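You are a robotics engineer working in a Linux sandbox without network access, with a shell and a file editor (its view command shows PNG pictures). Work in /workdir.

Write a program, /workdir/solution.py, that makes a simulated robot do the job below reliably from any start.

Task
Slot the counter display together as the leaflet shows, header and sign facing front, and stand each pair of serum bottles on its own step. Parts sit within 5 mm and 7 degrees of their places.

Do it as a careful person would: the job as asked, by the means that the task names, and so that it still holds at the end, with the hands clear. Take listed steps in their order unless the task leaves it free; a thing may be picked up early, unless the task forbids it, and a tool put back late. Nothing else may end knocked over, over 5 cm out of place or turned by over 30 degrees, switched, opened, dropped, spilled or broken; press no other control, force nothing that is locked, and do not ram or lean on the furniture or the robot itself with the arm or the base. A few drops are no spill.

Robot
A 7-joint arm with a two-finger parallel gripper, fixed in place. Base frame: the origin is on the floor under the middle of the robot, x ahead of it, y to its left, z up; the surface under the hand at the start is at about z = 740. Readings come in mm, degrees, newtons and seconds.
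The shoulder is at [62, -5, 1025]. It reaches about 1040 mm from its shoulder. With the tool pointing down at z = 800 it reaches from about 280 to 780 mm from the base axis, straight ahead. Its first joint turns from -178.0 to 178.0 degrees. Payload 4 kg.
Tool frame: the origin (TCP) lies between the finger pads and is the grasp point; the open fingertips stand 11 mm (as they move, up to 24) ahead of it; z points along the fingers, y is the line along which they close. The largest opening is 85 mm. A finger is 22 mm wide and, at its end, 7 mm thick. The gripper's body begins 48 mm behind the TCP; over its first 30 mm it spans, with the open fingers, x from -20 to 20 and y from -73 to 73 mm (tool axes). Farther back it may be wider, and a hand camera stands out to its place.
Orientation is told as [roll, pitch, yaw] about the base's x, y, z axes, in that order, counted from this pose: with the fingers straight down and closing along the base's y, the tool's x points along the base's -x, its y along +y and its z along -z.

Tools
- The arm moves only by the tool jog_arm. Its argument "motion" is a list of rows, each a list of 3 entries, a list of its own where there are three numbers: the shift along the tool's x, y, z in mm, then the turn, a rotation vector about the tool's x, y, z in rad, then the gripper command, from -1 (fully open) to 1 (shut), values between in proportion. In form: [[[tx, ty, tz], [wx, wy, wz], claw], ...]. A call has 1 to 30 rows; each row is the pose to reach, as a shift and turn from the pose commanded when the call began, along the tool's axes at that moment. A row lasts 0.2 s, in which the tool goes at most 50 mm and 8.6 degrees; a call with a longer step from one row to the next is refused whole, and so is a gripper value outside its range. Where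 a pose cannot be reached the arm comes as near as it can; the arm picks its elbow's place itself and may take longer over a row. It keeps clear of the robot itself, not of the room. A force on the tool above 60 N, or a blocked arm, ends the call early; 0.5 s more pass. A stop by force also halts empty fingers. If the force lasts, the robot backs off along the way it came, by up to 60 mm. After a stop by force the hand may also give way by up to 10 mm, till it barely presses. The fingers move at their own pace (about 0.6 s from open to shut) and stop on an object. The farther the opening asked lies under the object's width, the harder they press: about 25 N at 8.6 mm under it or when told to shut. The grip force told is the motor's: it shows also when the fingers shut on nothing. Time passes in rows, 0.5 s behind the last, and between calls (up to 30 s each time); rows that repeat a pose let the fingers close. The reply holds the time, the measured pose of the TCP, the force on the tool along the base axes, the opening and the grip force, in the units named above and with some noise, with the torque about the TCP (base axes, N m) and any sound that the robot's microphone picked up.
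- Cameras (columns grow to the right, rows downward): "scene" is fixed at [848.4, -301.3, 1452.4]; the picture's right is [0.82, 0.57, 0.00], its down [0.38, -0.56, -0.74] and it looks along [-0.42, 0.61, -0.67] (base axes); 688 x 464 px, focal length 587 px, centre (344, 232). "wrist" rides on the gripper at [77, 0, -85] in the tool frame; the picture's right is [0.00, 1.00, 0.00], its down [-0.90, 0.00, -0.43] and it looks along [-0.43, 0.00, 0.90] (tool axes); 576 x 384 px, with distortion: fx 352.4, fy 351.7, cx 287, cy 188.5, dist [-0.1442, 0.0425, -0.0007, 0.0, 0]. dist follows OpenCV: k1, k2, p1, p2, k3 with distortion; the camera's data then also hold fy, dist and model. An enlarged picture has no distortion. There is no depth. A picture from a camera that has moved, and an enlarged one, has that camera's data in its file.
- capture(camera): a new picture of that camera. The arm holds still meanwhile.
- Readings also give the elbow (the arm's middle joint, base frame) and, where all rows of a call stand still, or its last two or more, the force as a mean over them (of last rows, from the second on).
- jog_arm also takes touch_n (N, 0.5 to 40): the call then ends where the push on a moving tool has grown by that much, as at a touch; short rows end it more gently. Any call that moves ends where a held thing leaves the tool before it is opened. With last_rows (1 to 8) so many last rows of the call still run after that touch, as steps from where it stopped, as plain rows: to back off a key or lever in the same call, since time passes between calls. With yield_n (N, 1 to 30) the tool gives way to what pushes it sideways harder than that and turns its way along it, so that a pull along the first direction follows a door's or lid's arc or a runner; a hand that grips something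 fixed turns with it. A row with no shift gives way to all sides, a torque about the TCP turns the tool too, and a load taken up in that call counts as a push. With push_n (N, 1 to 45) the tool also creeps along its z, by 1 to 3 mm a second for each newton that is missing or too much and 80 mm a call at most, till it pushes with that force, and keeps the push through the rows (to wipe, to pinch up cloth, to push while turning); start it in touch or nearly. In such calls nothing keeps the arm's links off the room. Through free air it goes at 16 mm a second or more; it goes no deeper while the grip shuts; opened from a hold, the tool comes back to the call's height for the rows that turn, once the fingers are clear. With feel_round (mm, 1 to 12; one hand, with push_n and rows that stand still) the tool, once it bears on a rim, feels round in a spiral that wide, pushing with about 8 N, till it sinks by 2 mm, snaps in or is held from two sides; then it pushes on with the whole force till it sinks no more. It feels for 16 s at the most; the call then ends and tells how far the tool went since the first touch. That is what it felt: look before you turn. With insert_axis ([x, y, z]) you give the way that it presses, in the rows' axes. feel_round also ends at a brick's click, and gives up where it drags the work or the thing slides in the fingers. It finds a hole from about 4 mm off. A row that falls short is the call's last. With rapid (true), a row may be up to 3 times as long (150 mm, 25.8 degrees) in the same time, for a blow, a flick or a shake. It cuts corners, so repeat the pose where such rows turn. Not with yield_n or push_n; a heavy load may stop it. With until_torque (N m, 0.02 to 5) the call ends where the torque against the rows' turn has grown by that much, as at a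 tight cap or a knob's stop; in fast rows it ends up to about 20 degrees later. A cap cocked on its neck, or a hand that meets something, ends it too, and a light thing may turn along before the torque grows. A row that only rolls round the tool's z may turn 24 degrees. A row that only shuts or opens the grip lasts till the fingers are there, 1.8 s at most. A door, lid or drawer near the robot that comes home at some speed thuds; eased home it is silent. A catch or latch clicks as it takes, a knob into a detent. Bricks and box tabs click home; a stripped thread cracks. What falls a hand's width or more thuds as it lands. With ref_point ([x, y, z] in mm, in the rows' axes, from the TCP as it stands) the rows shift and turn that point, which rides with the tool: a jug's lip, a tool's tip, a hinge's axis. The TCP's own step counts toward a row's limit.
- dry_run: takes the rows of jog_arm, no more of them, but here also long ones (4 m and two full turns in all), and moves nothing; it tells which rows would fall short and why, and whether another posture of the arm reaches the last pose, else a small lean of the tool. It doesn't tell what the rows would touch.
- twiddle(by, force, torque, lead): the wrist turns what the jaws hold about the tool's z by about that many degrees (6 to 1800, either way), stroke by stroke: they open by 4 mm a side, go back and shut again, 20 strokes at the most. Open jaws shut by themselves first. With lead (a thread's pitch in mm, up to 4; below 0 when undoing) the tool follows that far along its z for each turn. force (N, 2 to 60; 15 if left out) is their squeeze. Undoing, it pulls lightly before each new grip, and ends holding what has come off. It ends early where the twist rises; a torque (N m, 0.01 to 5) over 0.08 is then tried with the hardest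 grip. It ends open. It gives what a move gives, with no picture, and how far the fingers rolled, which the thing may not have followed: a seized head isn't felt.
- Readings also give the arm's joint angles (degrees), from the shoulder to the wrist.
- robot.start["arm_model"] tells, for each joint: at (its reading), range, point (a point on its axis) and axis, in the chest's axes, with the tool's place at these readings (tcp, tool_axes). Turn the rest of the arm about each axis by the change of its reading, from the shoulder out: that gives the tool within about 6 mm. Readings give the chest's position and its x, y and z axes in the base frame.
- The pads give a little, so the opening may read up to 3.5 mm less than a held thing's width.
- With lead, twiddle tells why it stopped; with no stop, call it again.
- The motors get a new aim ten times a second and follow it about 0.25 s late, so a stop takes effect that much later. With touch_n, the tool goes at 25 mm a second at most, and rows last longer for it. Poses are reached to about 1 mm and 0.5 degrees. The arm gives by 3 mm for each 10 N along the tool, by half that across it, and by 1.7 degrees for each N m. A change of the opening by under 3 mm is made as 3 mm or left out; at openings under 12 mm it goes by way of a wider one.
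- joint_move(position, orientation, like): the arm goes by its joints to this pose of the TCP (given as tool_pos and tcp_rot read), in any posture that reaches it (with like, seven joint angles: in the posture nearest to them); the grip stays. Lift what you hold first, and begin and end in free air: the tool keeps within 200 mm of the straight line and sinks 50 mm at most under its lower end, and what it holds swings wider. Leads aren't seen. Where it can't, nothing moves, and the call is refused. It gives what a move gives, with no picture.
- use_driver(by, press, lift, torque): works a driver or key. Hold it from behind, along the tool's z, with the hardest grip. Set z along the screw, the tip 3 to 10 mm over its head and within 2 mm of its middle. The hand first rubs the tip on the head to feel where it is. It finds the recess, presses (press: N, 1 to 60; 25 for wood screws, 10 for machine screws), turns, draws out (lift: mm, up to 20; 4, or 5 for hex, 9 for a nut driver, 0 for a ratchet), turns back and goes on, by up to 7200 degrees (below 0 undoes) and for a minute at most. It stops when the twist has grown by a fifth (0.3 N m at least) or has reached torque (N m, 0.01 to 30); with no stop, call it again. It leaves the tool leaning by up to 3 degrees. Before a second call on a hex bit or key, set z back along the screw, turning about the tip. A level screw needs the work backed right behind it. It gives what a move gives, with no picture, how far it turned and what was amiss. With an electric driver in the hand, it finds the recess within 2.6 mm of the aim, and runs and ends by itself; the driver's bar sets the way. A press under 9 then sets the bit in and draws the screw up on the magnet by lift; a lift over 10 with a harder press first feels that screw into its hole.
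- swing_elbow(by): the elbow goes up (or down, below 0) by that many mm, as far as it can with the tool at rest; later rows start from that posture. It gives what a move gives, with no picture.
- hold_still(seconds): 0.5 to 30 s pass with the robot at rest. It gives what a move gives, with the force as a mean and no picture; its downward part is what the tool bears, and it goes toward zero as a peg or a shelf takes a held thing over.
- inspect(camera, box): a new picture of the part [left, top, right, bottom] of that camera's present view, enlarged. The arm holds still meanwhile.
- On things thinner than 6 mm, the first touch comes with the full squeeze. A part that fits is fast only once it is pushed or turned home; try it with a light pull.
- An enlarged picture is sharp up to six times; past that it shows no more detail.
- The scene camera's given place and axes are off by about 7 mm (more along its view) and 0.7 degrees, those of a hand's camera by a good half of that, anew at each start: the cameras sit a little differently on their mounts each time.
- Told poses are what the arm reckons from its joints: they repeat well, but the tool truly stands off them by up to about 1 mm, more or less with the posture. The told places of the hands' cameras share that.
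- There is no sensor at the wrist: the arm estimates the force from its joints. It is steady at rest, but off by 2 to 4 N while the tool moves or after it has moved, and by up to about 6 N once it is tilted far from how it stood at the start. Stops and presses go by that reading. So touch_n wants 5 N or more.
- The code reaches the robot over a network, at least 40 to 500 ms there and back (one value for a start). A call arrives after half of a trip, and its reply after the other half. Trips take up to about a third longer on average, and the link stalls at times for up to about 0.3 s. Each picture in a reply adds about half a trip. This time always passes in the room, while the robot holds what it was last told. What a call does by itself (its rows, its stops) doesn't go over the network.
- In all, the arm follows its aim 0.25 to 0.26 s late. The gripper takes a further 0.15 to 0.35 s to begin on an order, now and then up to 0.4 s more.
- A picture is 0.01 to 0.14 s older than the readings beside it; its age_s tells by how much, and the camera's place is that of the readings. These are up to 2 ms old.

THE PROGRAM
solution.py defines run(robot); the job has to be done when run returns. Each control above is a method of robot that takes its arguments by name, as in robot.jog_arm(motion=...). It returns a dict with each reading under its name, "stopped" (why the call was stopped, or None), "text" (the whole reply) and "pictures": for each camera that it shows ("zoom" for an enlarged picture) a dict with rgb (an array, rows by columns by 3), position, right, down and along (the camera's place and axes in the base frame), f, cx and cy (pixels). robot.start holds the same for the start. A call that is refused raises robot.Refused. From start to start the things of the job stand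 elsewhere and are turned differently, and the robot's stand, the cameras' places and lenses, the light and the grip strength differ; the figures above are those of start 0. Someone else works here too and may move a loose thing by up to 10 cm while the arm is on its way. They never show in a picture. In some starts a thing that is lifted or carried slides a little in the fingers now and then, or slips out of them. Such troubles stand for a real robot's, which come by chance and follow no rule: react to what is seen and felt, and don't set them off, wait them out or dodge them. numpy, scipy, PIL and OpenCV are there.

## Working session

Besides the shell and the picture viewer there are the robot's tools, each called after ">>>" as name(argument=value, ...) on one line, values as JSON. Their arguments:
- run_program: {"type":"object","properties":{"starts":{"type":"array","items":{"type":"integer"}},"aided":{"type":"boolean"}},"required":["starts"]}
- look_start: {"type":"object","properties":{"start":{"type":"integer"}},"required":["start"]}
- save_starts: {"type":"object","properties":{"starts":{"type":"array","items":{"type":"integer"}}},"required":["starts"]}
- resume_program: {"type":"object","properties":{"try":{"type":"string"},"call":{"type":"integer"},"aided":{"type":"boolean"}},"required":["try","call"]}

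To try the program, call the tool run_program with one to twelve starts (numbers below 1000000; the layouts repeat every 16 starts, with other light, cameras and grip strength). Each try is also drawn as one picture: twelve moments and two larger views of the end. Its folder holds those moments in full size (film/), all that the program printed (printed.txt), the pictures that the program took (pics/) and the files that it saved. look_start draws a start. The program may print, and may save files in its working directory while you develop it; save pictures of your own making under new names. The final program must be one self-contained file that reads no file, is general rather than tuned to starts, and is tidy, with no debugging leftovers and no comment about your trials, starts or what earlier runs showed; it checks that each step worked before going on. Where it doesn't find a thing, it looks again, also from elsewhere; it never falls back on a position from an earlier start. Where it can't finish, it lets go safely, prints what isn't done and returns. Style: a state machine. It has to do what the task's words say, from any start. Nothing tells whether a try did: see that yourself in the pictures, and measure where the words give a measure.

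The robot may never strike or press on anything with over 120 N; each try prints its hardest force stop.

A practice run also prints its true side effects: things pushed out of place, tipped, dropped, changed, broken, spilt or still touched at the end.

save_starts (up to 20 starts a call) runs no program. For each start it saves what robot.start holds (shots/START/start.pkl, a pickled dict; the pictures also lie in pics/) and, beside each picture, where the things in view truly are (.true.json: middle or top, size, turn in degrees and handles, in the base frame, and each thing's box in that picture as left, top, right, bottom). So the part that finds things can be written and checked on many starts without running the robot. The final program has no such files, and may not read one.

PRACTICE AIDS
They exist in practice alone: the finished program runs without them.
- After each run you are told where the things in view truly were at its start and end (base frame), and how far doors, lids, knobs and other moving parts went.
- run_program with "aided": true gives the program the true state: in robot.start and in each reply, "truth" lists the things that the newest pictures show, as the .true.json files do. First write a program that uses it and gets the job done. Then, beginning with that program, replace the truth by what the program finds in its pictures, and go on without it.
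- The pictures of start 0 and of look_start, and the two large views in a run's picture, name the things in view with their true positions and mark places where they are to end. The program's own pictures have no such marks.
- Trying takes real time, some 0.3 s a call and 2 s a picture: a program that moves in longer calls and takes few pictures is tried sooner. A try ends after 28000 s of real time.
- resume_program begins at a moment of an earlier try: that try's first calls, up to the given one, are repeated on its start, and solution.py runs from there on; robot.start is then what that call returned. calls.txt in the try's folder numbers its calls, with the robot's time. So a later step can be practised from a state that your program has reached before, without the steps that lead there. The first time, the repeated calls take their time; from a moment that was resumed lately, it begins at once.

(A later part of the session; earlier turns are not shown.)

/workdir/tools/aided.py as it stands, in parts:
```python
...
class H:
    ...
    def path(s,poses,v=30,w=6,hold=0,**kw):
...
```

View /workdir/view/f1.png

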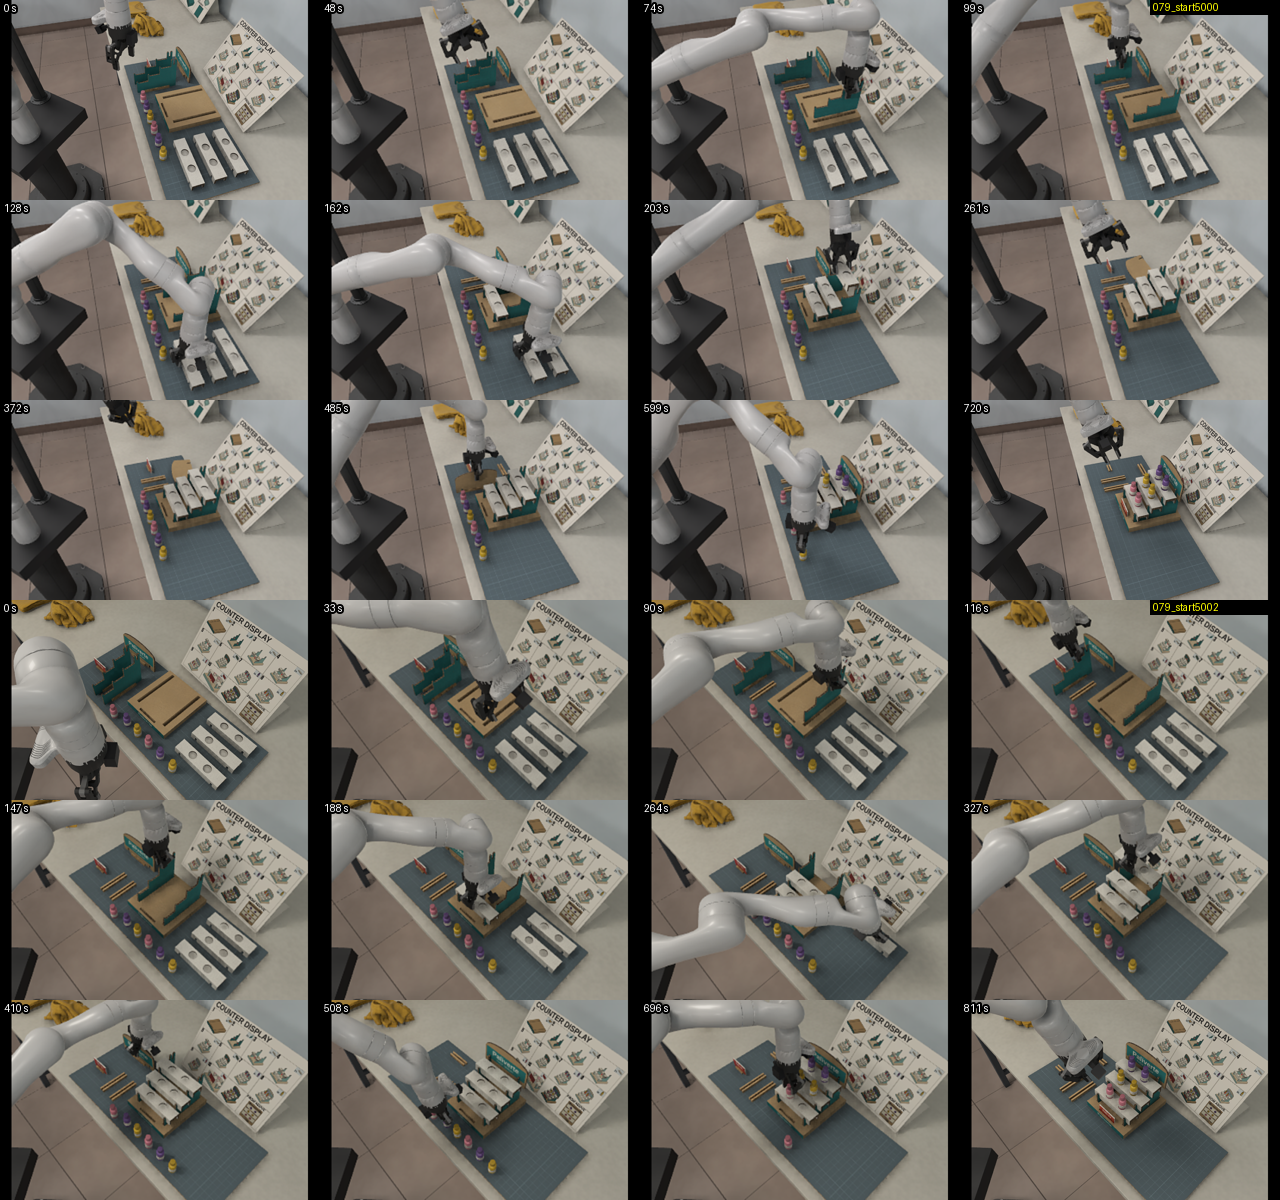

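View /workdir/view/f2.png

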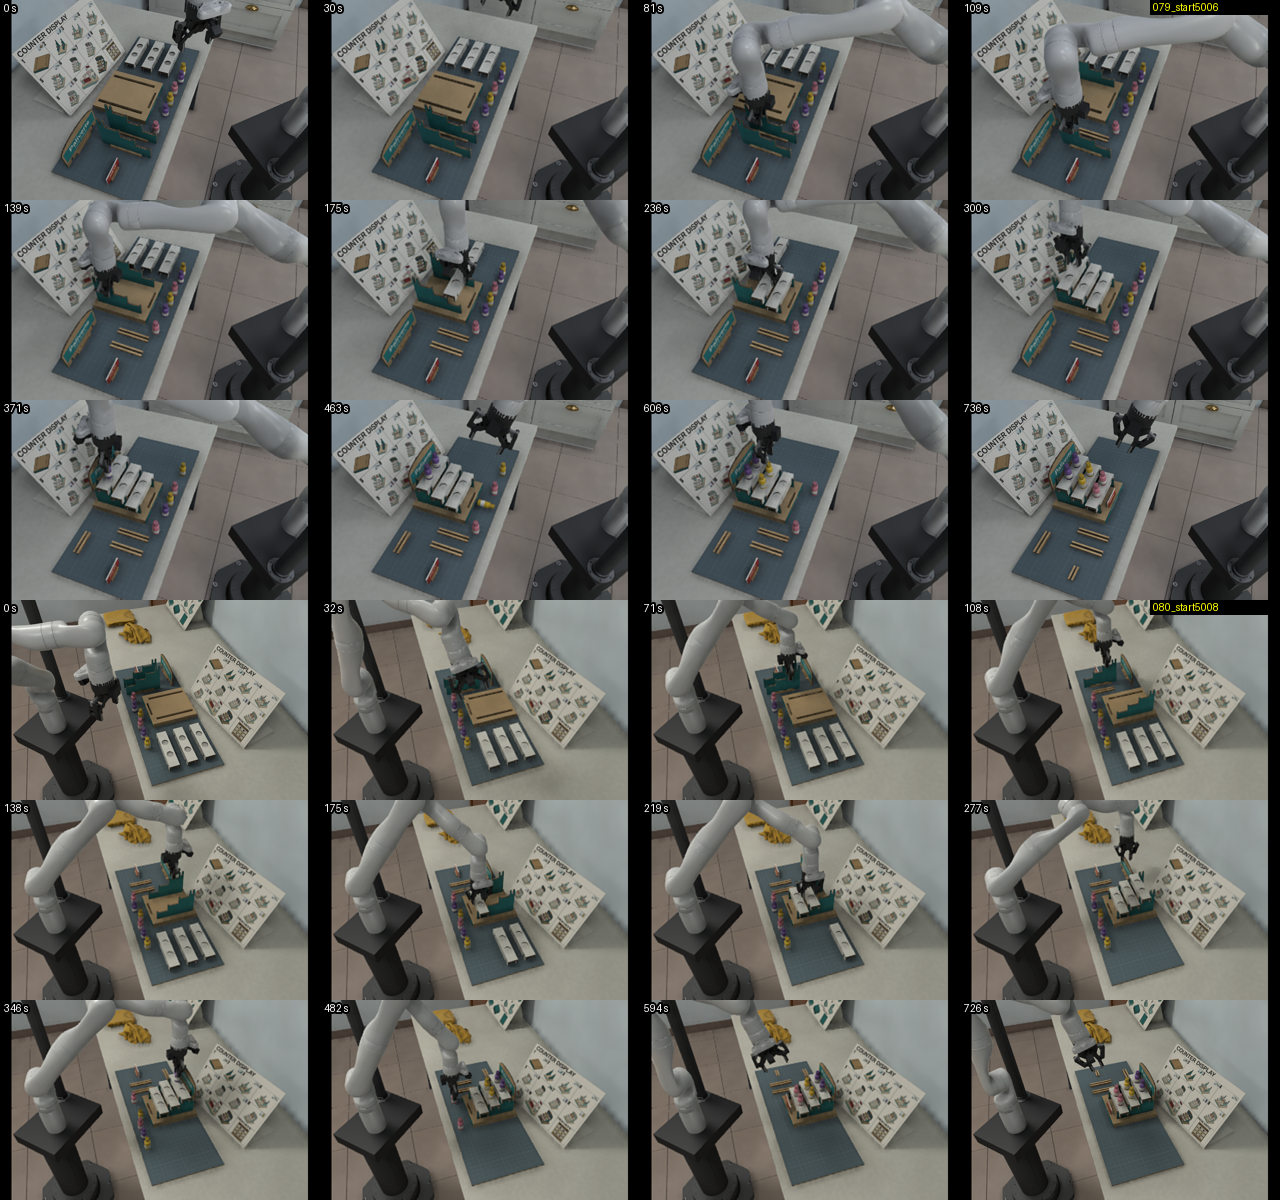

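View /workdir/view/f3.png

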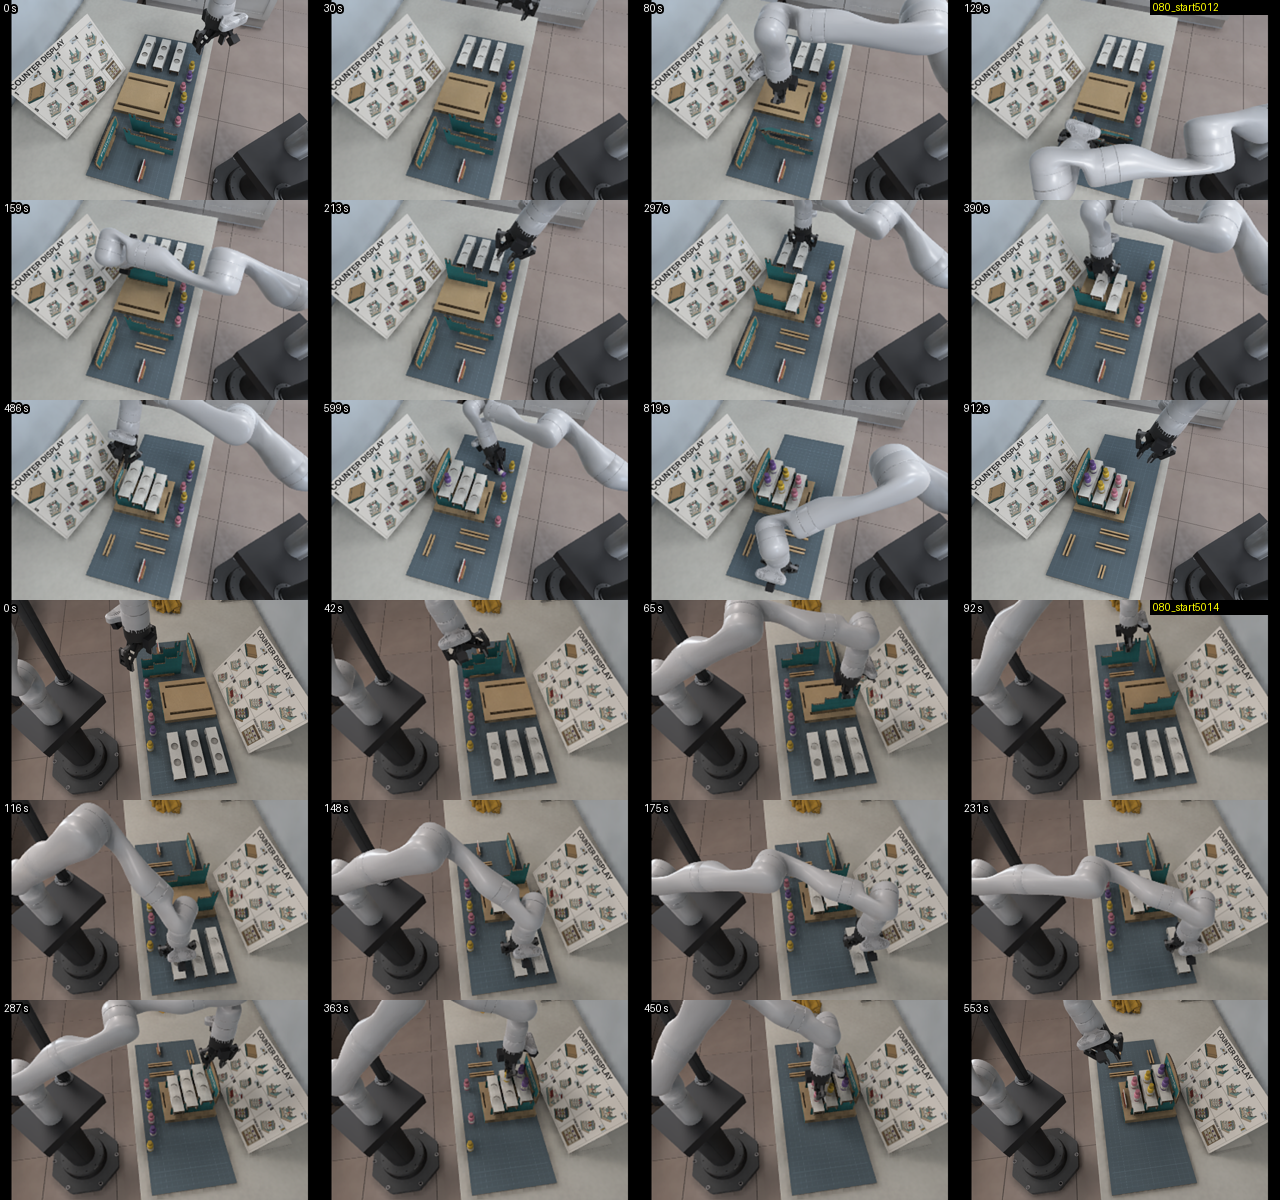

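View /workdir/view/f4.png

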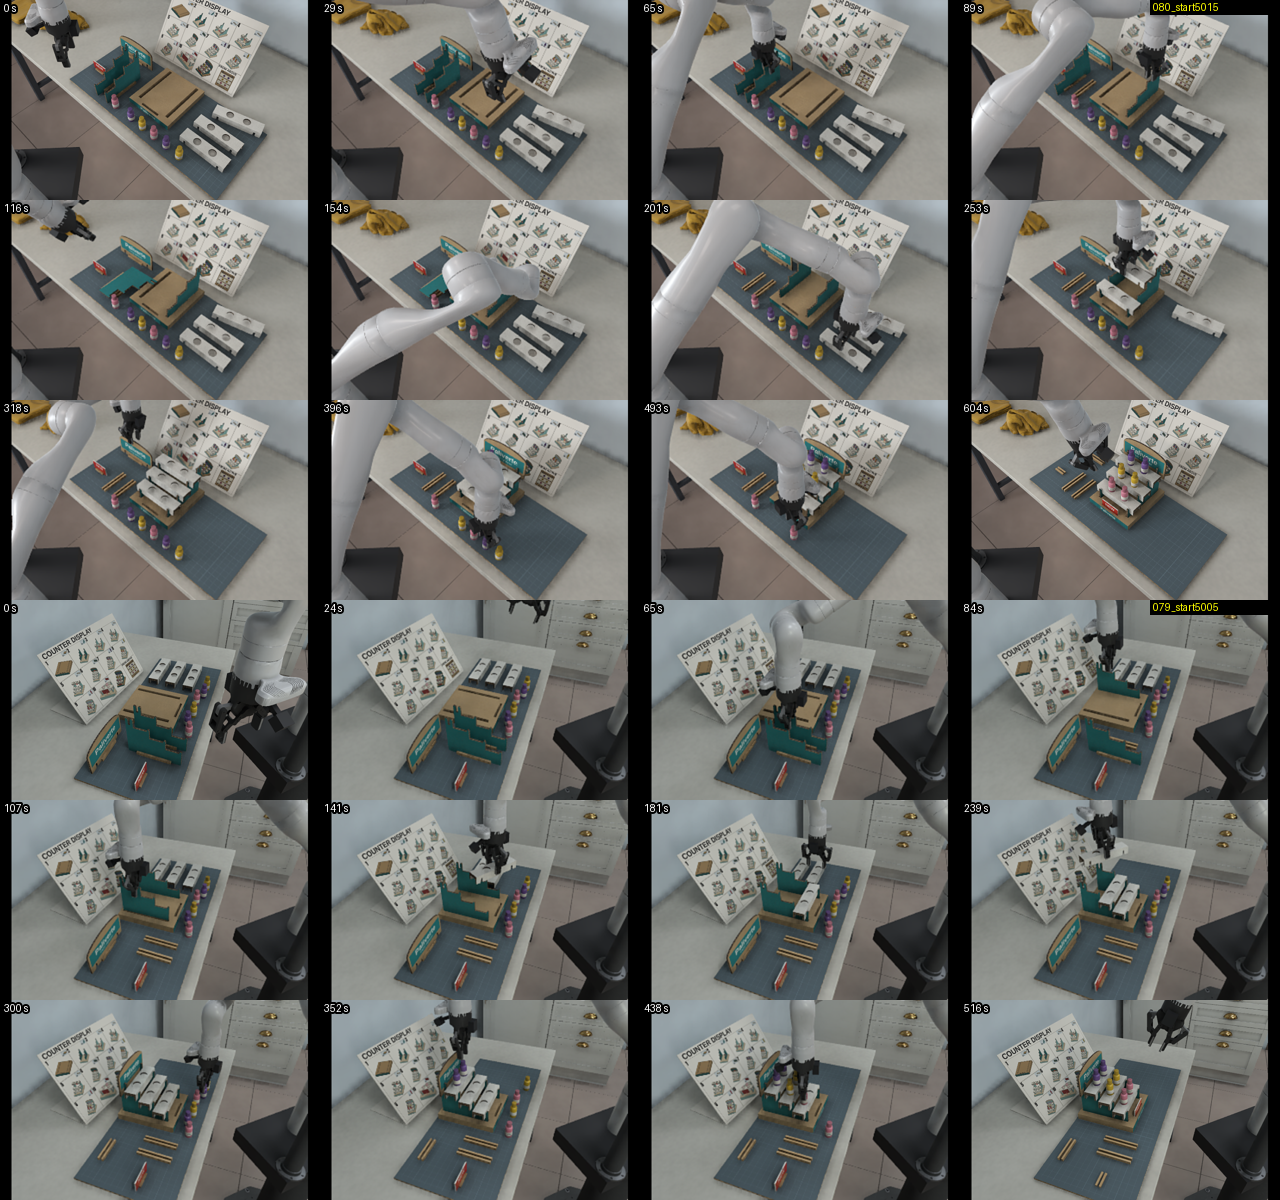

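```bash
cd /workdir && for n in 079_start5002 080_start5008 080_start5012 080_start5014 080_start5013; do echo "== $n: $(ls runs/$n/pics/*.png runs/$n/pics/*.jpg 2>/dev/null | wc -l) pics"; ls runs/$n/pics | grep -i scene | grep -v json | tr '\n' ' '; echo; done; ls runs/080_start5008/pics | head -20; ls runs/080_start5008/film
```

```text
== 079_start5002: 134 pics
000_scene.png 
== 080_start5008: 124 pics
000_scene.png 
== 080_start5012: 158 pics
000_scene.png 
== 080_start5014: 130 pics
000_scene.png 
== 080_start5013: 107 pics
000_scene.png 
000_scene.json
000_scene.png
000_wrist.json
000_wrist.png
005_wrist.json
005_wrist.png
007_wrist.json
007_wrist.png
010_wrist.json
010_wrist.png
012_wrist.json
012_wrist.png
015_wrist.json
015_wrist.png
017_wrist.json
017_wrist.png
020_wrist.json
020_wrist.png
022_wrist.json
022_wrist.png
00_0s.png
01_32s.png
02_71s.png
03_108s.png
04_138s.png
05_175s.png
06_219s.png
07_277s.png
08_346s.png
09_482s.png
10_594s.png
11_726s.png
```

```bash
cd /workdir && python - <<'EOF'
from PIL import Image, ImageDraw
import glob, os
def sheet(run, lo, hi, out, cols=7, w=220):
    fs=sorted(f for f in glob.glob(f'runs/{run}/pics/*.png'))
    fs=[f for f in fs if lo<=int(os.path.basename(f).split('_')[0])<=hi]
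    h=w*2//3
    rows=(len(fs)+cols-1)//cols
    m=Image.new('RGB',(cols*w,rows*h))
    for i,f in enumerate(fs):
        im=Image.open(f).convert('RGB'); im.thumbnail((w,h))
        d=ImageDraw.Draw(im); d.rectangle((0,0,70,11),fill='black'); d.text((1,0),os.path.basename(f)[:-4],fill='yellow')
        m.paste(im,((i%cols)*w,(i//cols)*h))
    m.save(out); print(out,len(fs),m.size)
for r in ['080_start5008','080_start5012','080_start5014','079_start5002']:
    fs=sorted(glob.glob(f'runs/{r}/pics/*.png')); print(r, os.path.basename(fs[-1]))
sheet('080_start5008',400,9999,'view/s8.png')
sheet('080_start5012',20,330,'view/s12.png')
sheet('080_start5014',150,330,'view/s14.png')
EOF
```

```text
080_start5008 459_zoom.png
080_start5012 560_zoom.png
080_start5014 468_zoom.png
079_start5002 490_zoom.png
view/s8.png 18 (1540, 438)
view/s12.png 83 (1540, 1752)
view/s14.png 48 (1540, 1022)
```

View /workdir/view/s8.png

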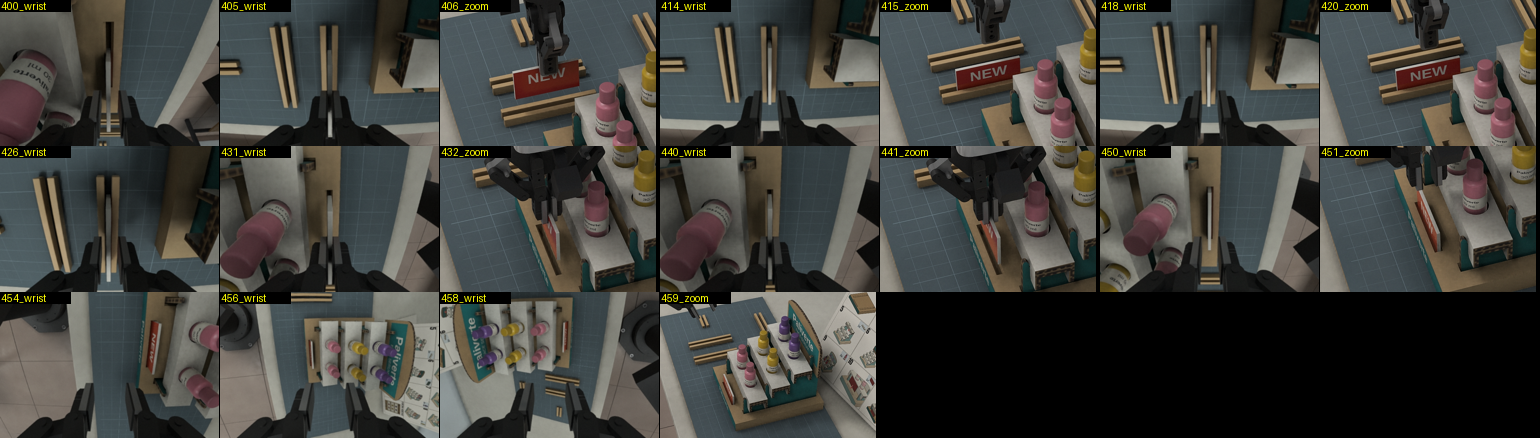

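View /workdir/view/s12.png

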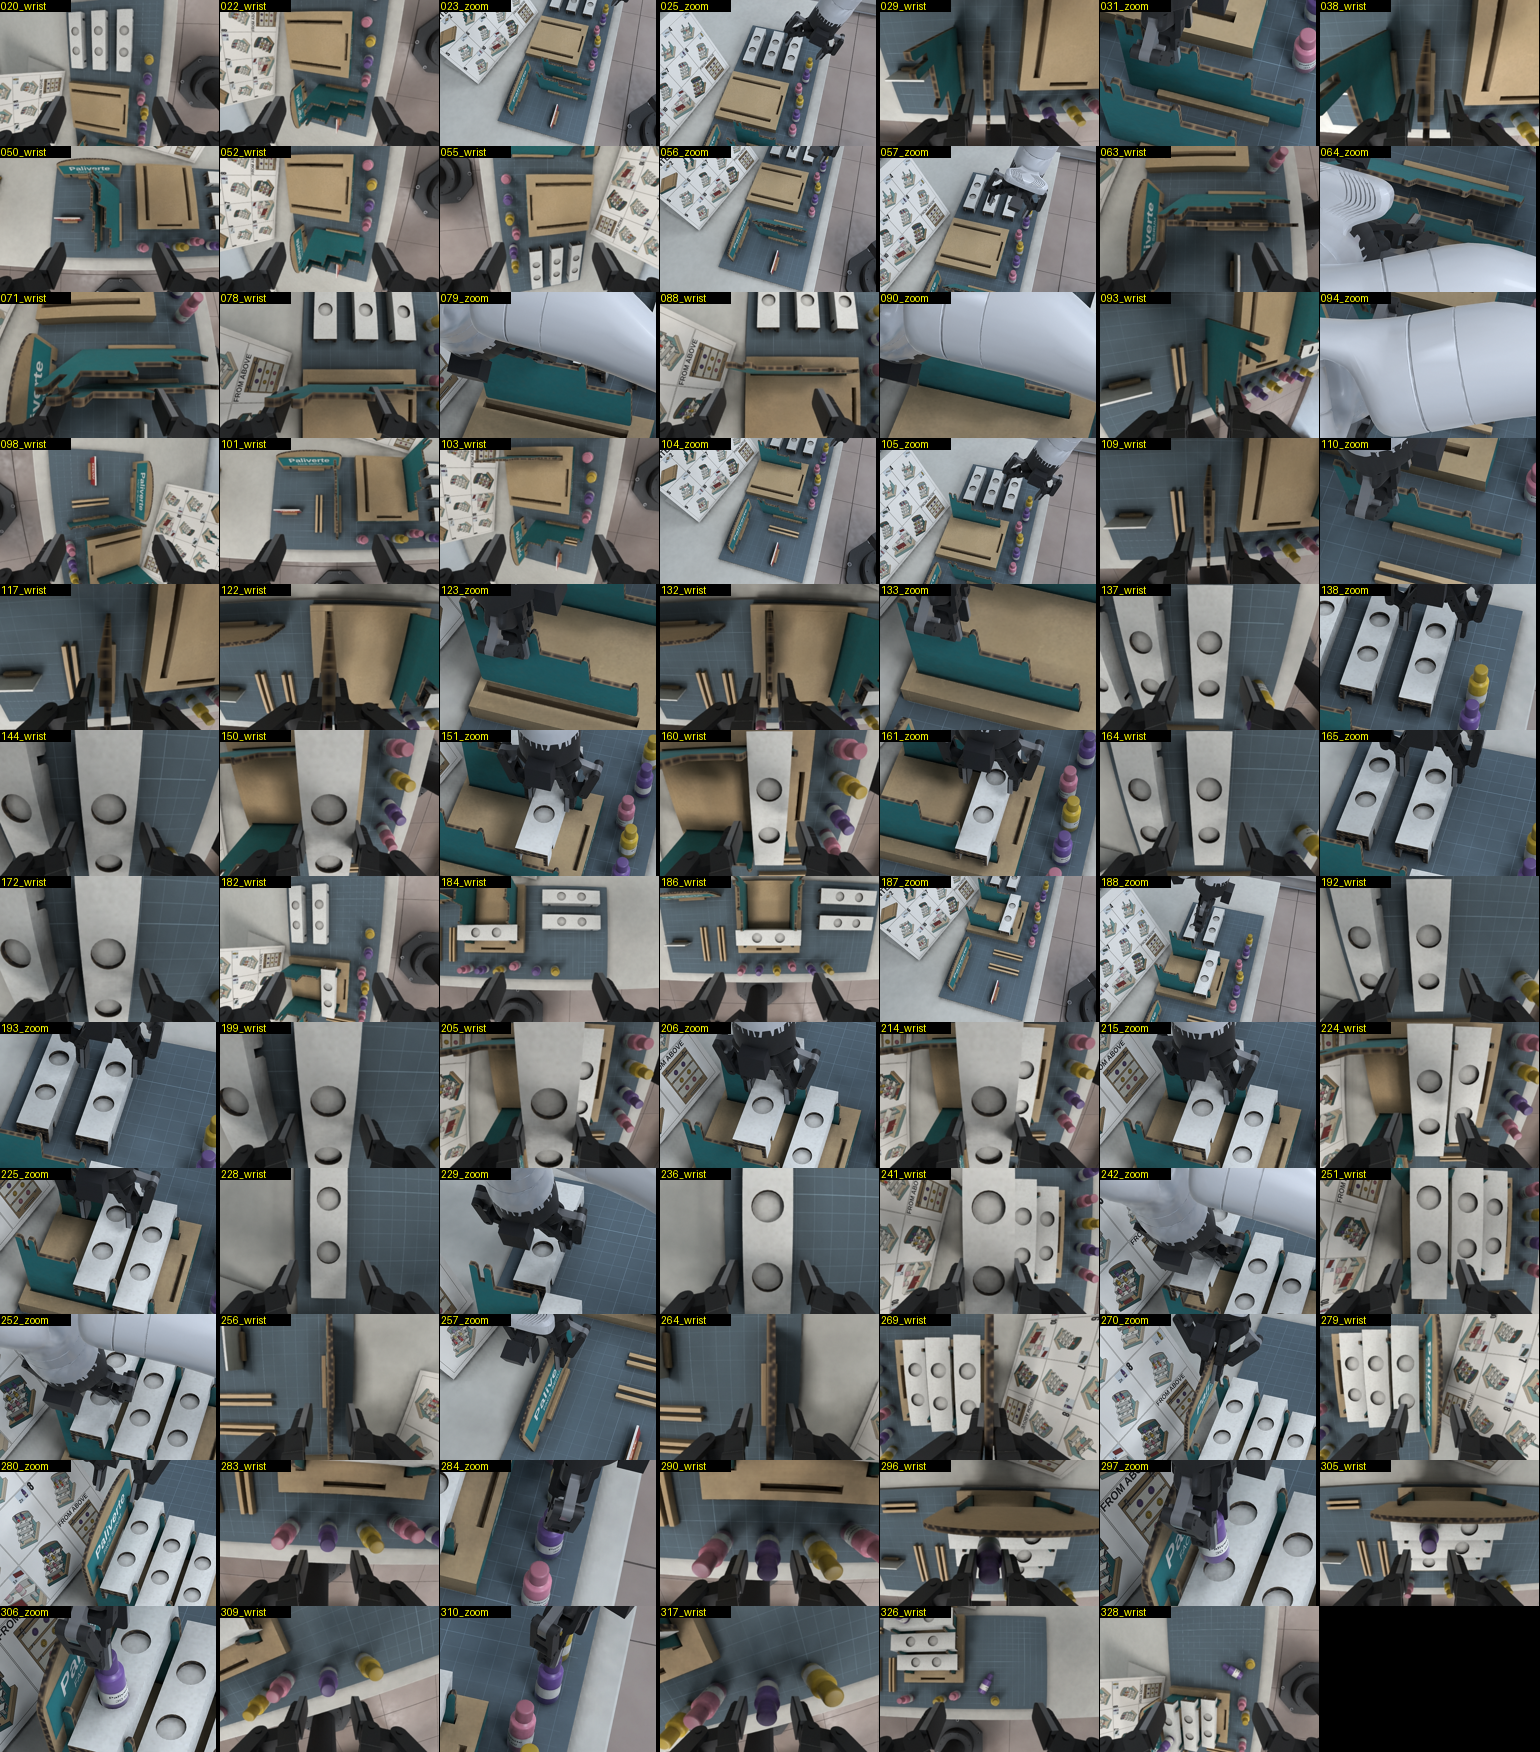

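View /workdir/view/s14.png

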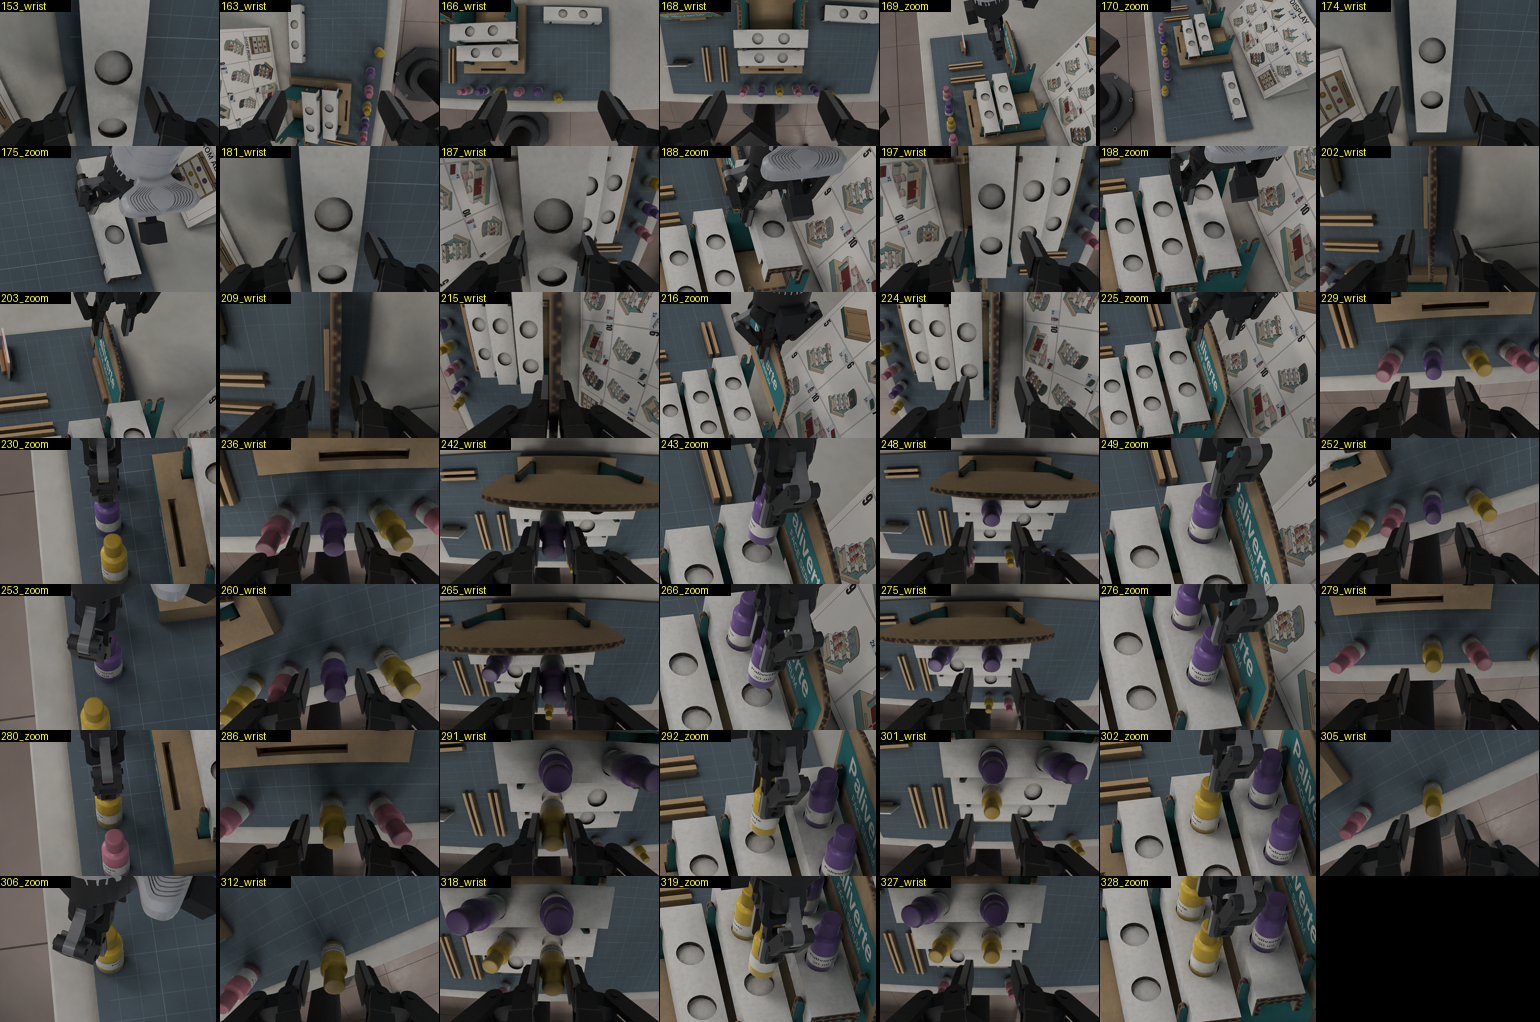

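```bash
cd /workdir && python - <<'EOF'
from PIL import Image, ImageDraw
import glob, os
def sheet(items, out, cols=8, w=192):
    fs=[]
    for run,lo,hi in items:
        fs+=[f for f in sorted(glob.glob(f'runs/{run}/pics/*.png')) if lo<=int(os.path.basename(f).split('_')[0])<=hi]
    h=w*2//3
    rows=(len(fs)+cols-1)//cols
    m=Image.new('RGB',(cols*w,rows*h))
    for i,f in enumerate(fs):
        im=Image.open(f).convert('RGB'); im.thumbnail((w,h))
        d=ImageDraw.Draw(im); d.rectangle((0,0,95,11),fill='black'); d.text((1,0),f.split('/')[1][-4:]+' '+os.path.basename(f)[:-4],fill='yellow')
        m.paste(im,((i%cols)*w,(i//cols)*h))
    m.save(out); print(out,len(fs),m.size)
sheet([('080_start5014',380,9999)],'view/s14b.png')
sheet([('079_start5002',100,400)],'view/s02.png')
EOF
sed -n 1,25p solution.py; grep -n -i -E "trial|earlier run|start [0-9]|debug|truth|open\(|pickle|TODO" solution.py | head; python -m pyflakes solution.py 2>/dev/null | head
```

```text
view/s14b.png 27 (1536, 512)
view/s02.png 81 (1536, 1408)
"""Slots a card counter display together and stands six serum bottles on its steps.

Every part is found by fitting its model to the camera pictures. A state machine
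takes the parts in the leaflet's order: find, pick, carry, insert, check.
Lengths are in mm, angles in degrees, poses are 4 x 4 matrices in the base frame.
"""
from collections import Counter
from copy import copy
from dataclasses import dataclass, replace
from enum import Enum, auto
from functools import cached_property, lru_cache
from itertools import product

import cv2
import numpy as np
from scipy.ndimage import gaussian_filter
from scipy.optimize import linprog
from scipy.spatial import KDTree
from scipy.spatial.transform import Rotation

# ------------------------------------------------------------------ poses

X, Y, Z = np.eye(3)
inv = np.linalg.inv
norm = np.linalg.norm
```

View /workdir/view/s14b.png

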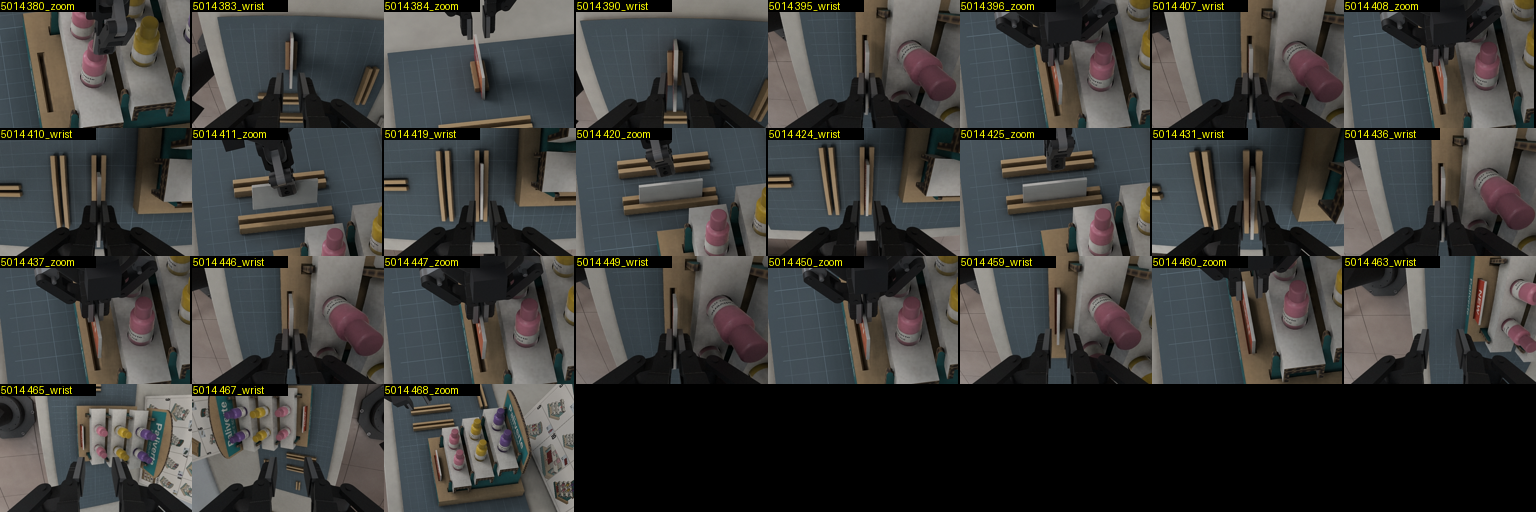

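View /workdir/view/s02.png

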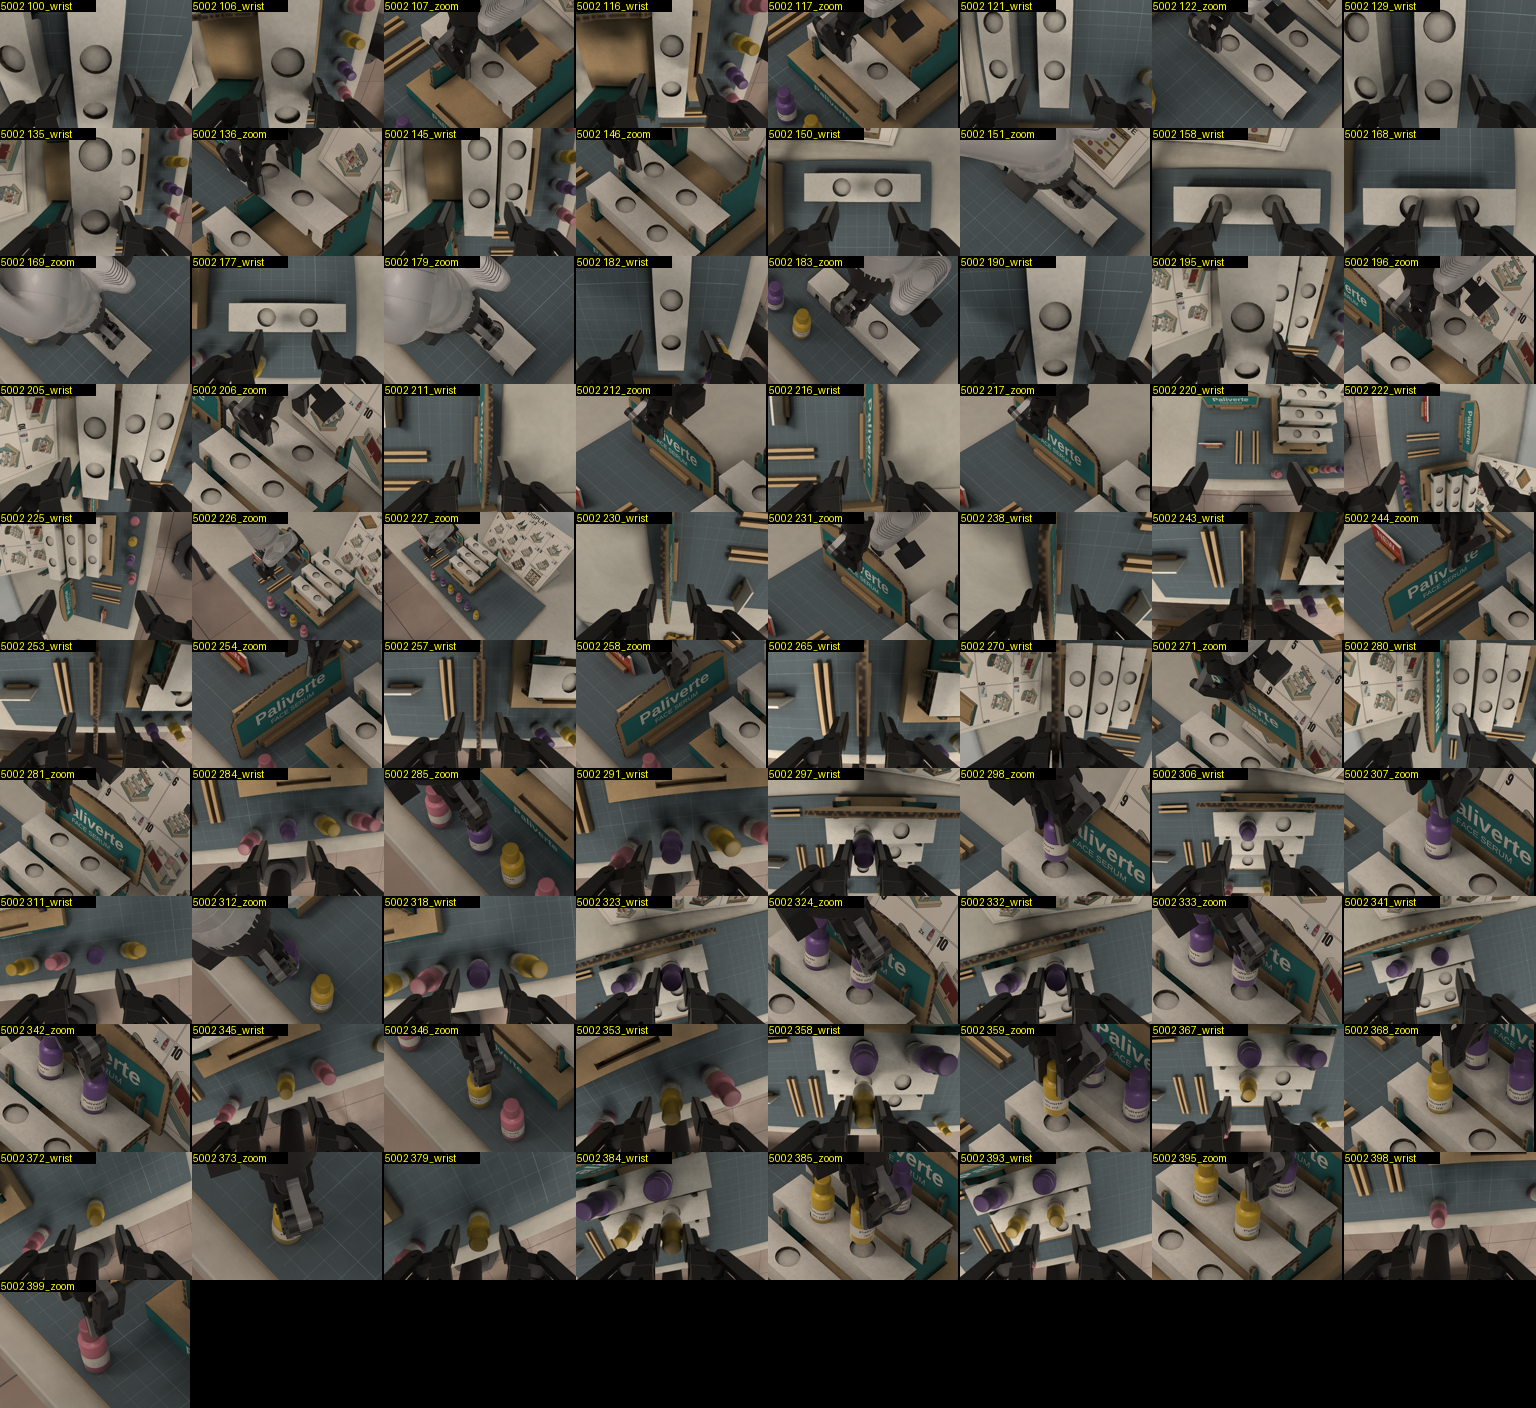

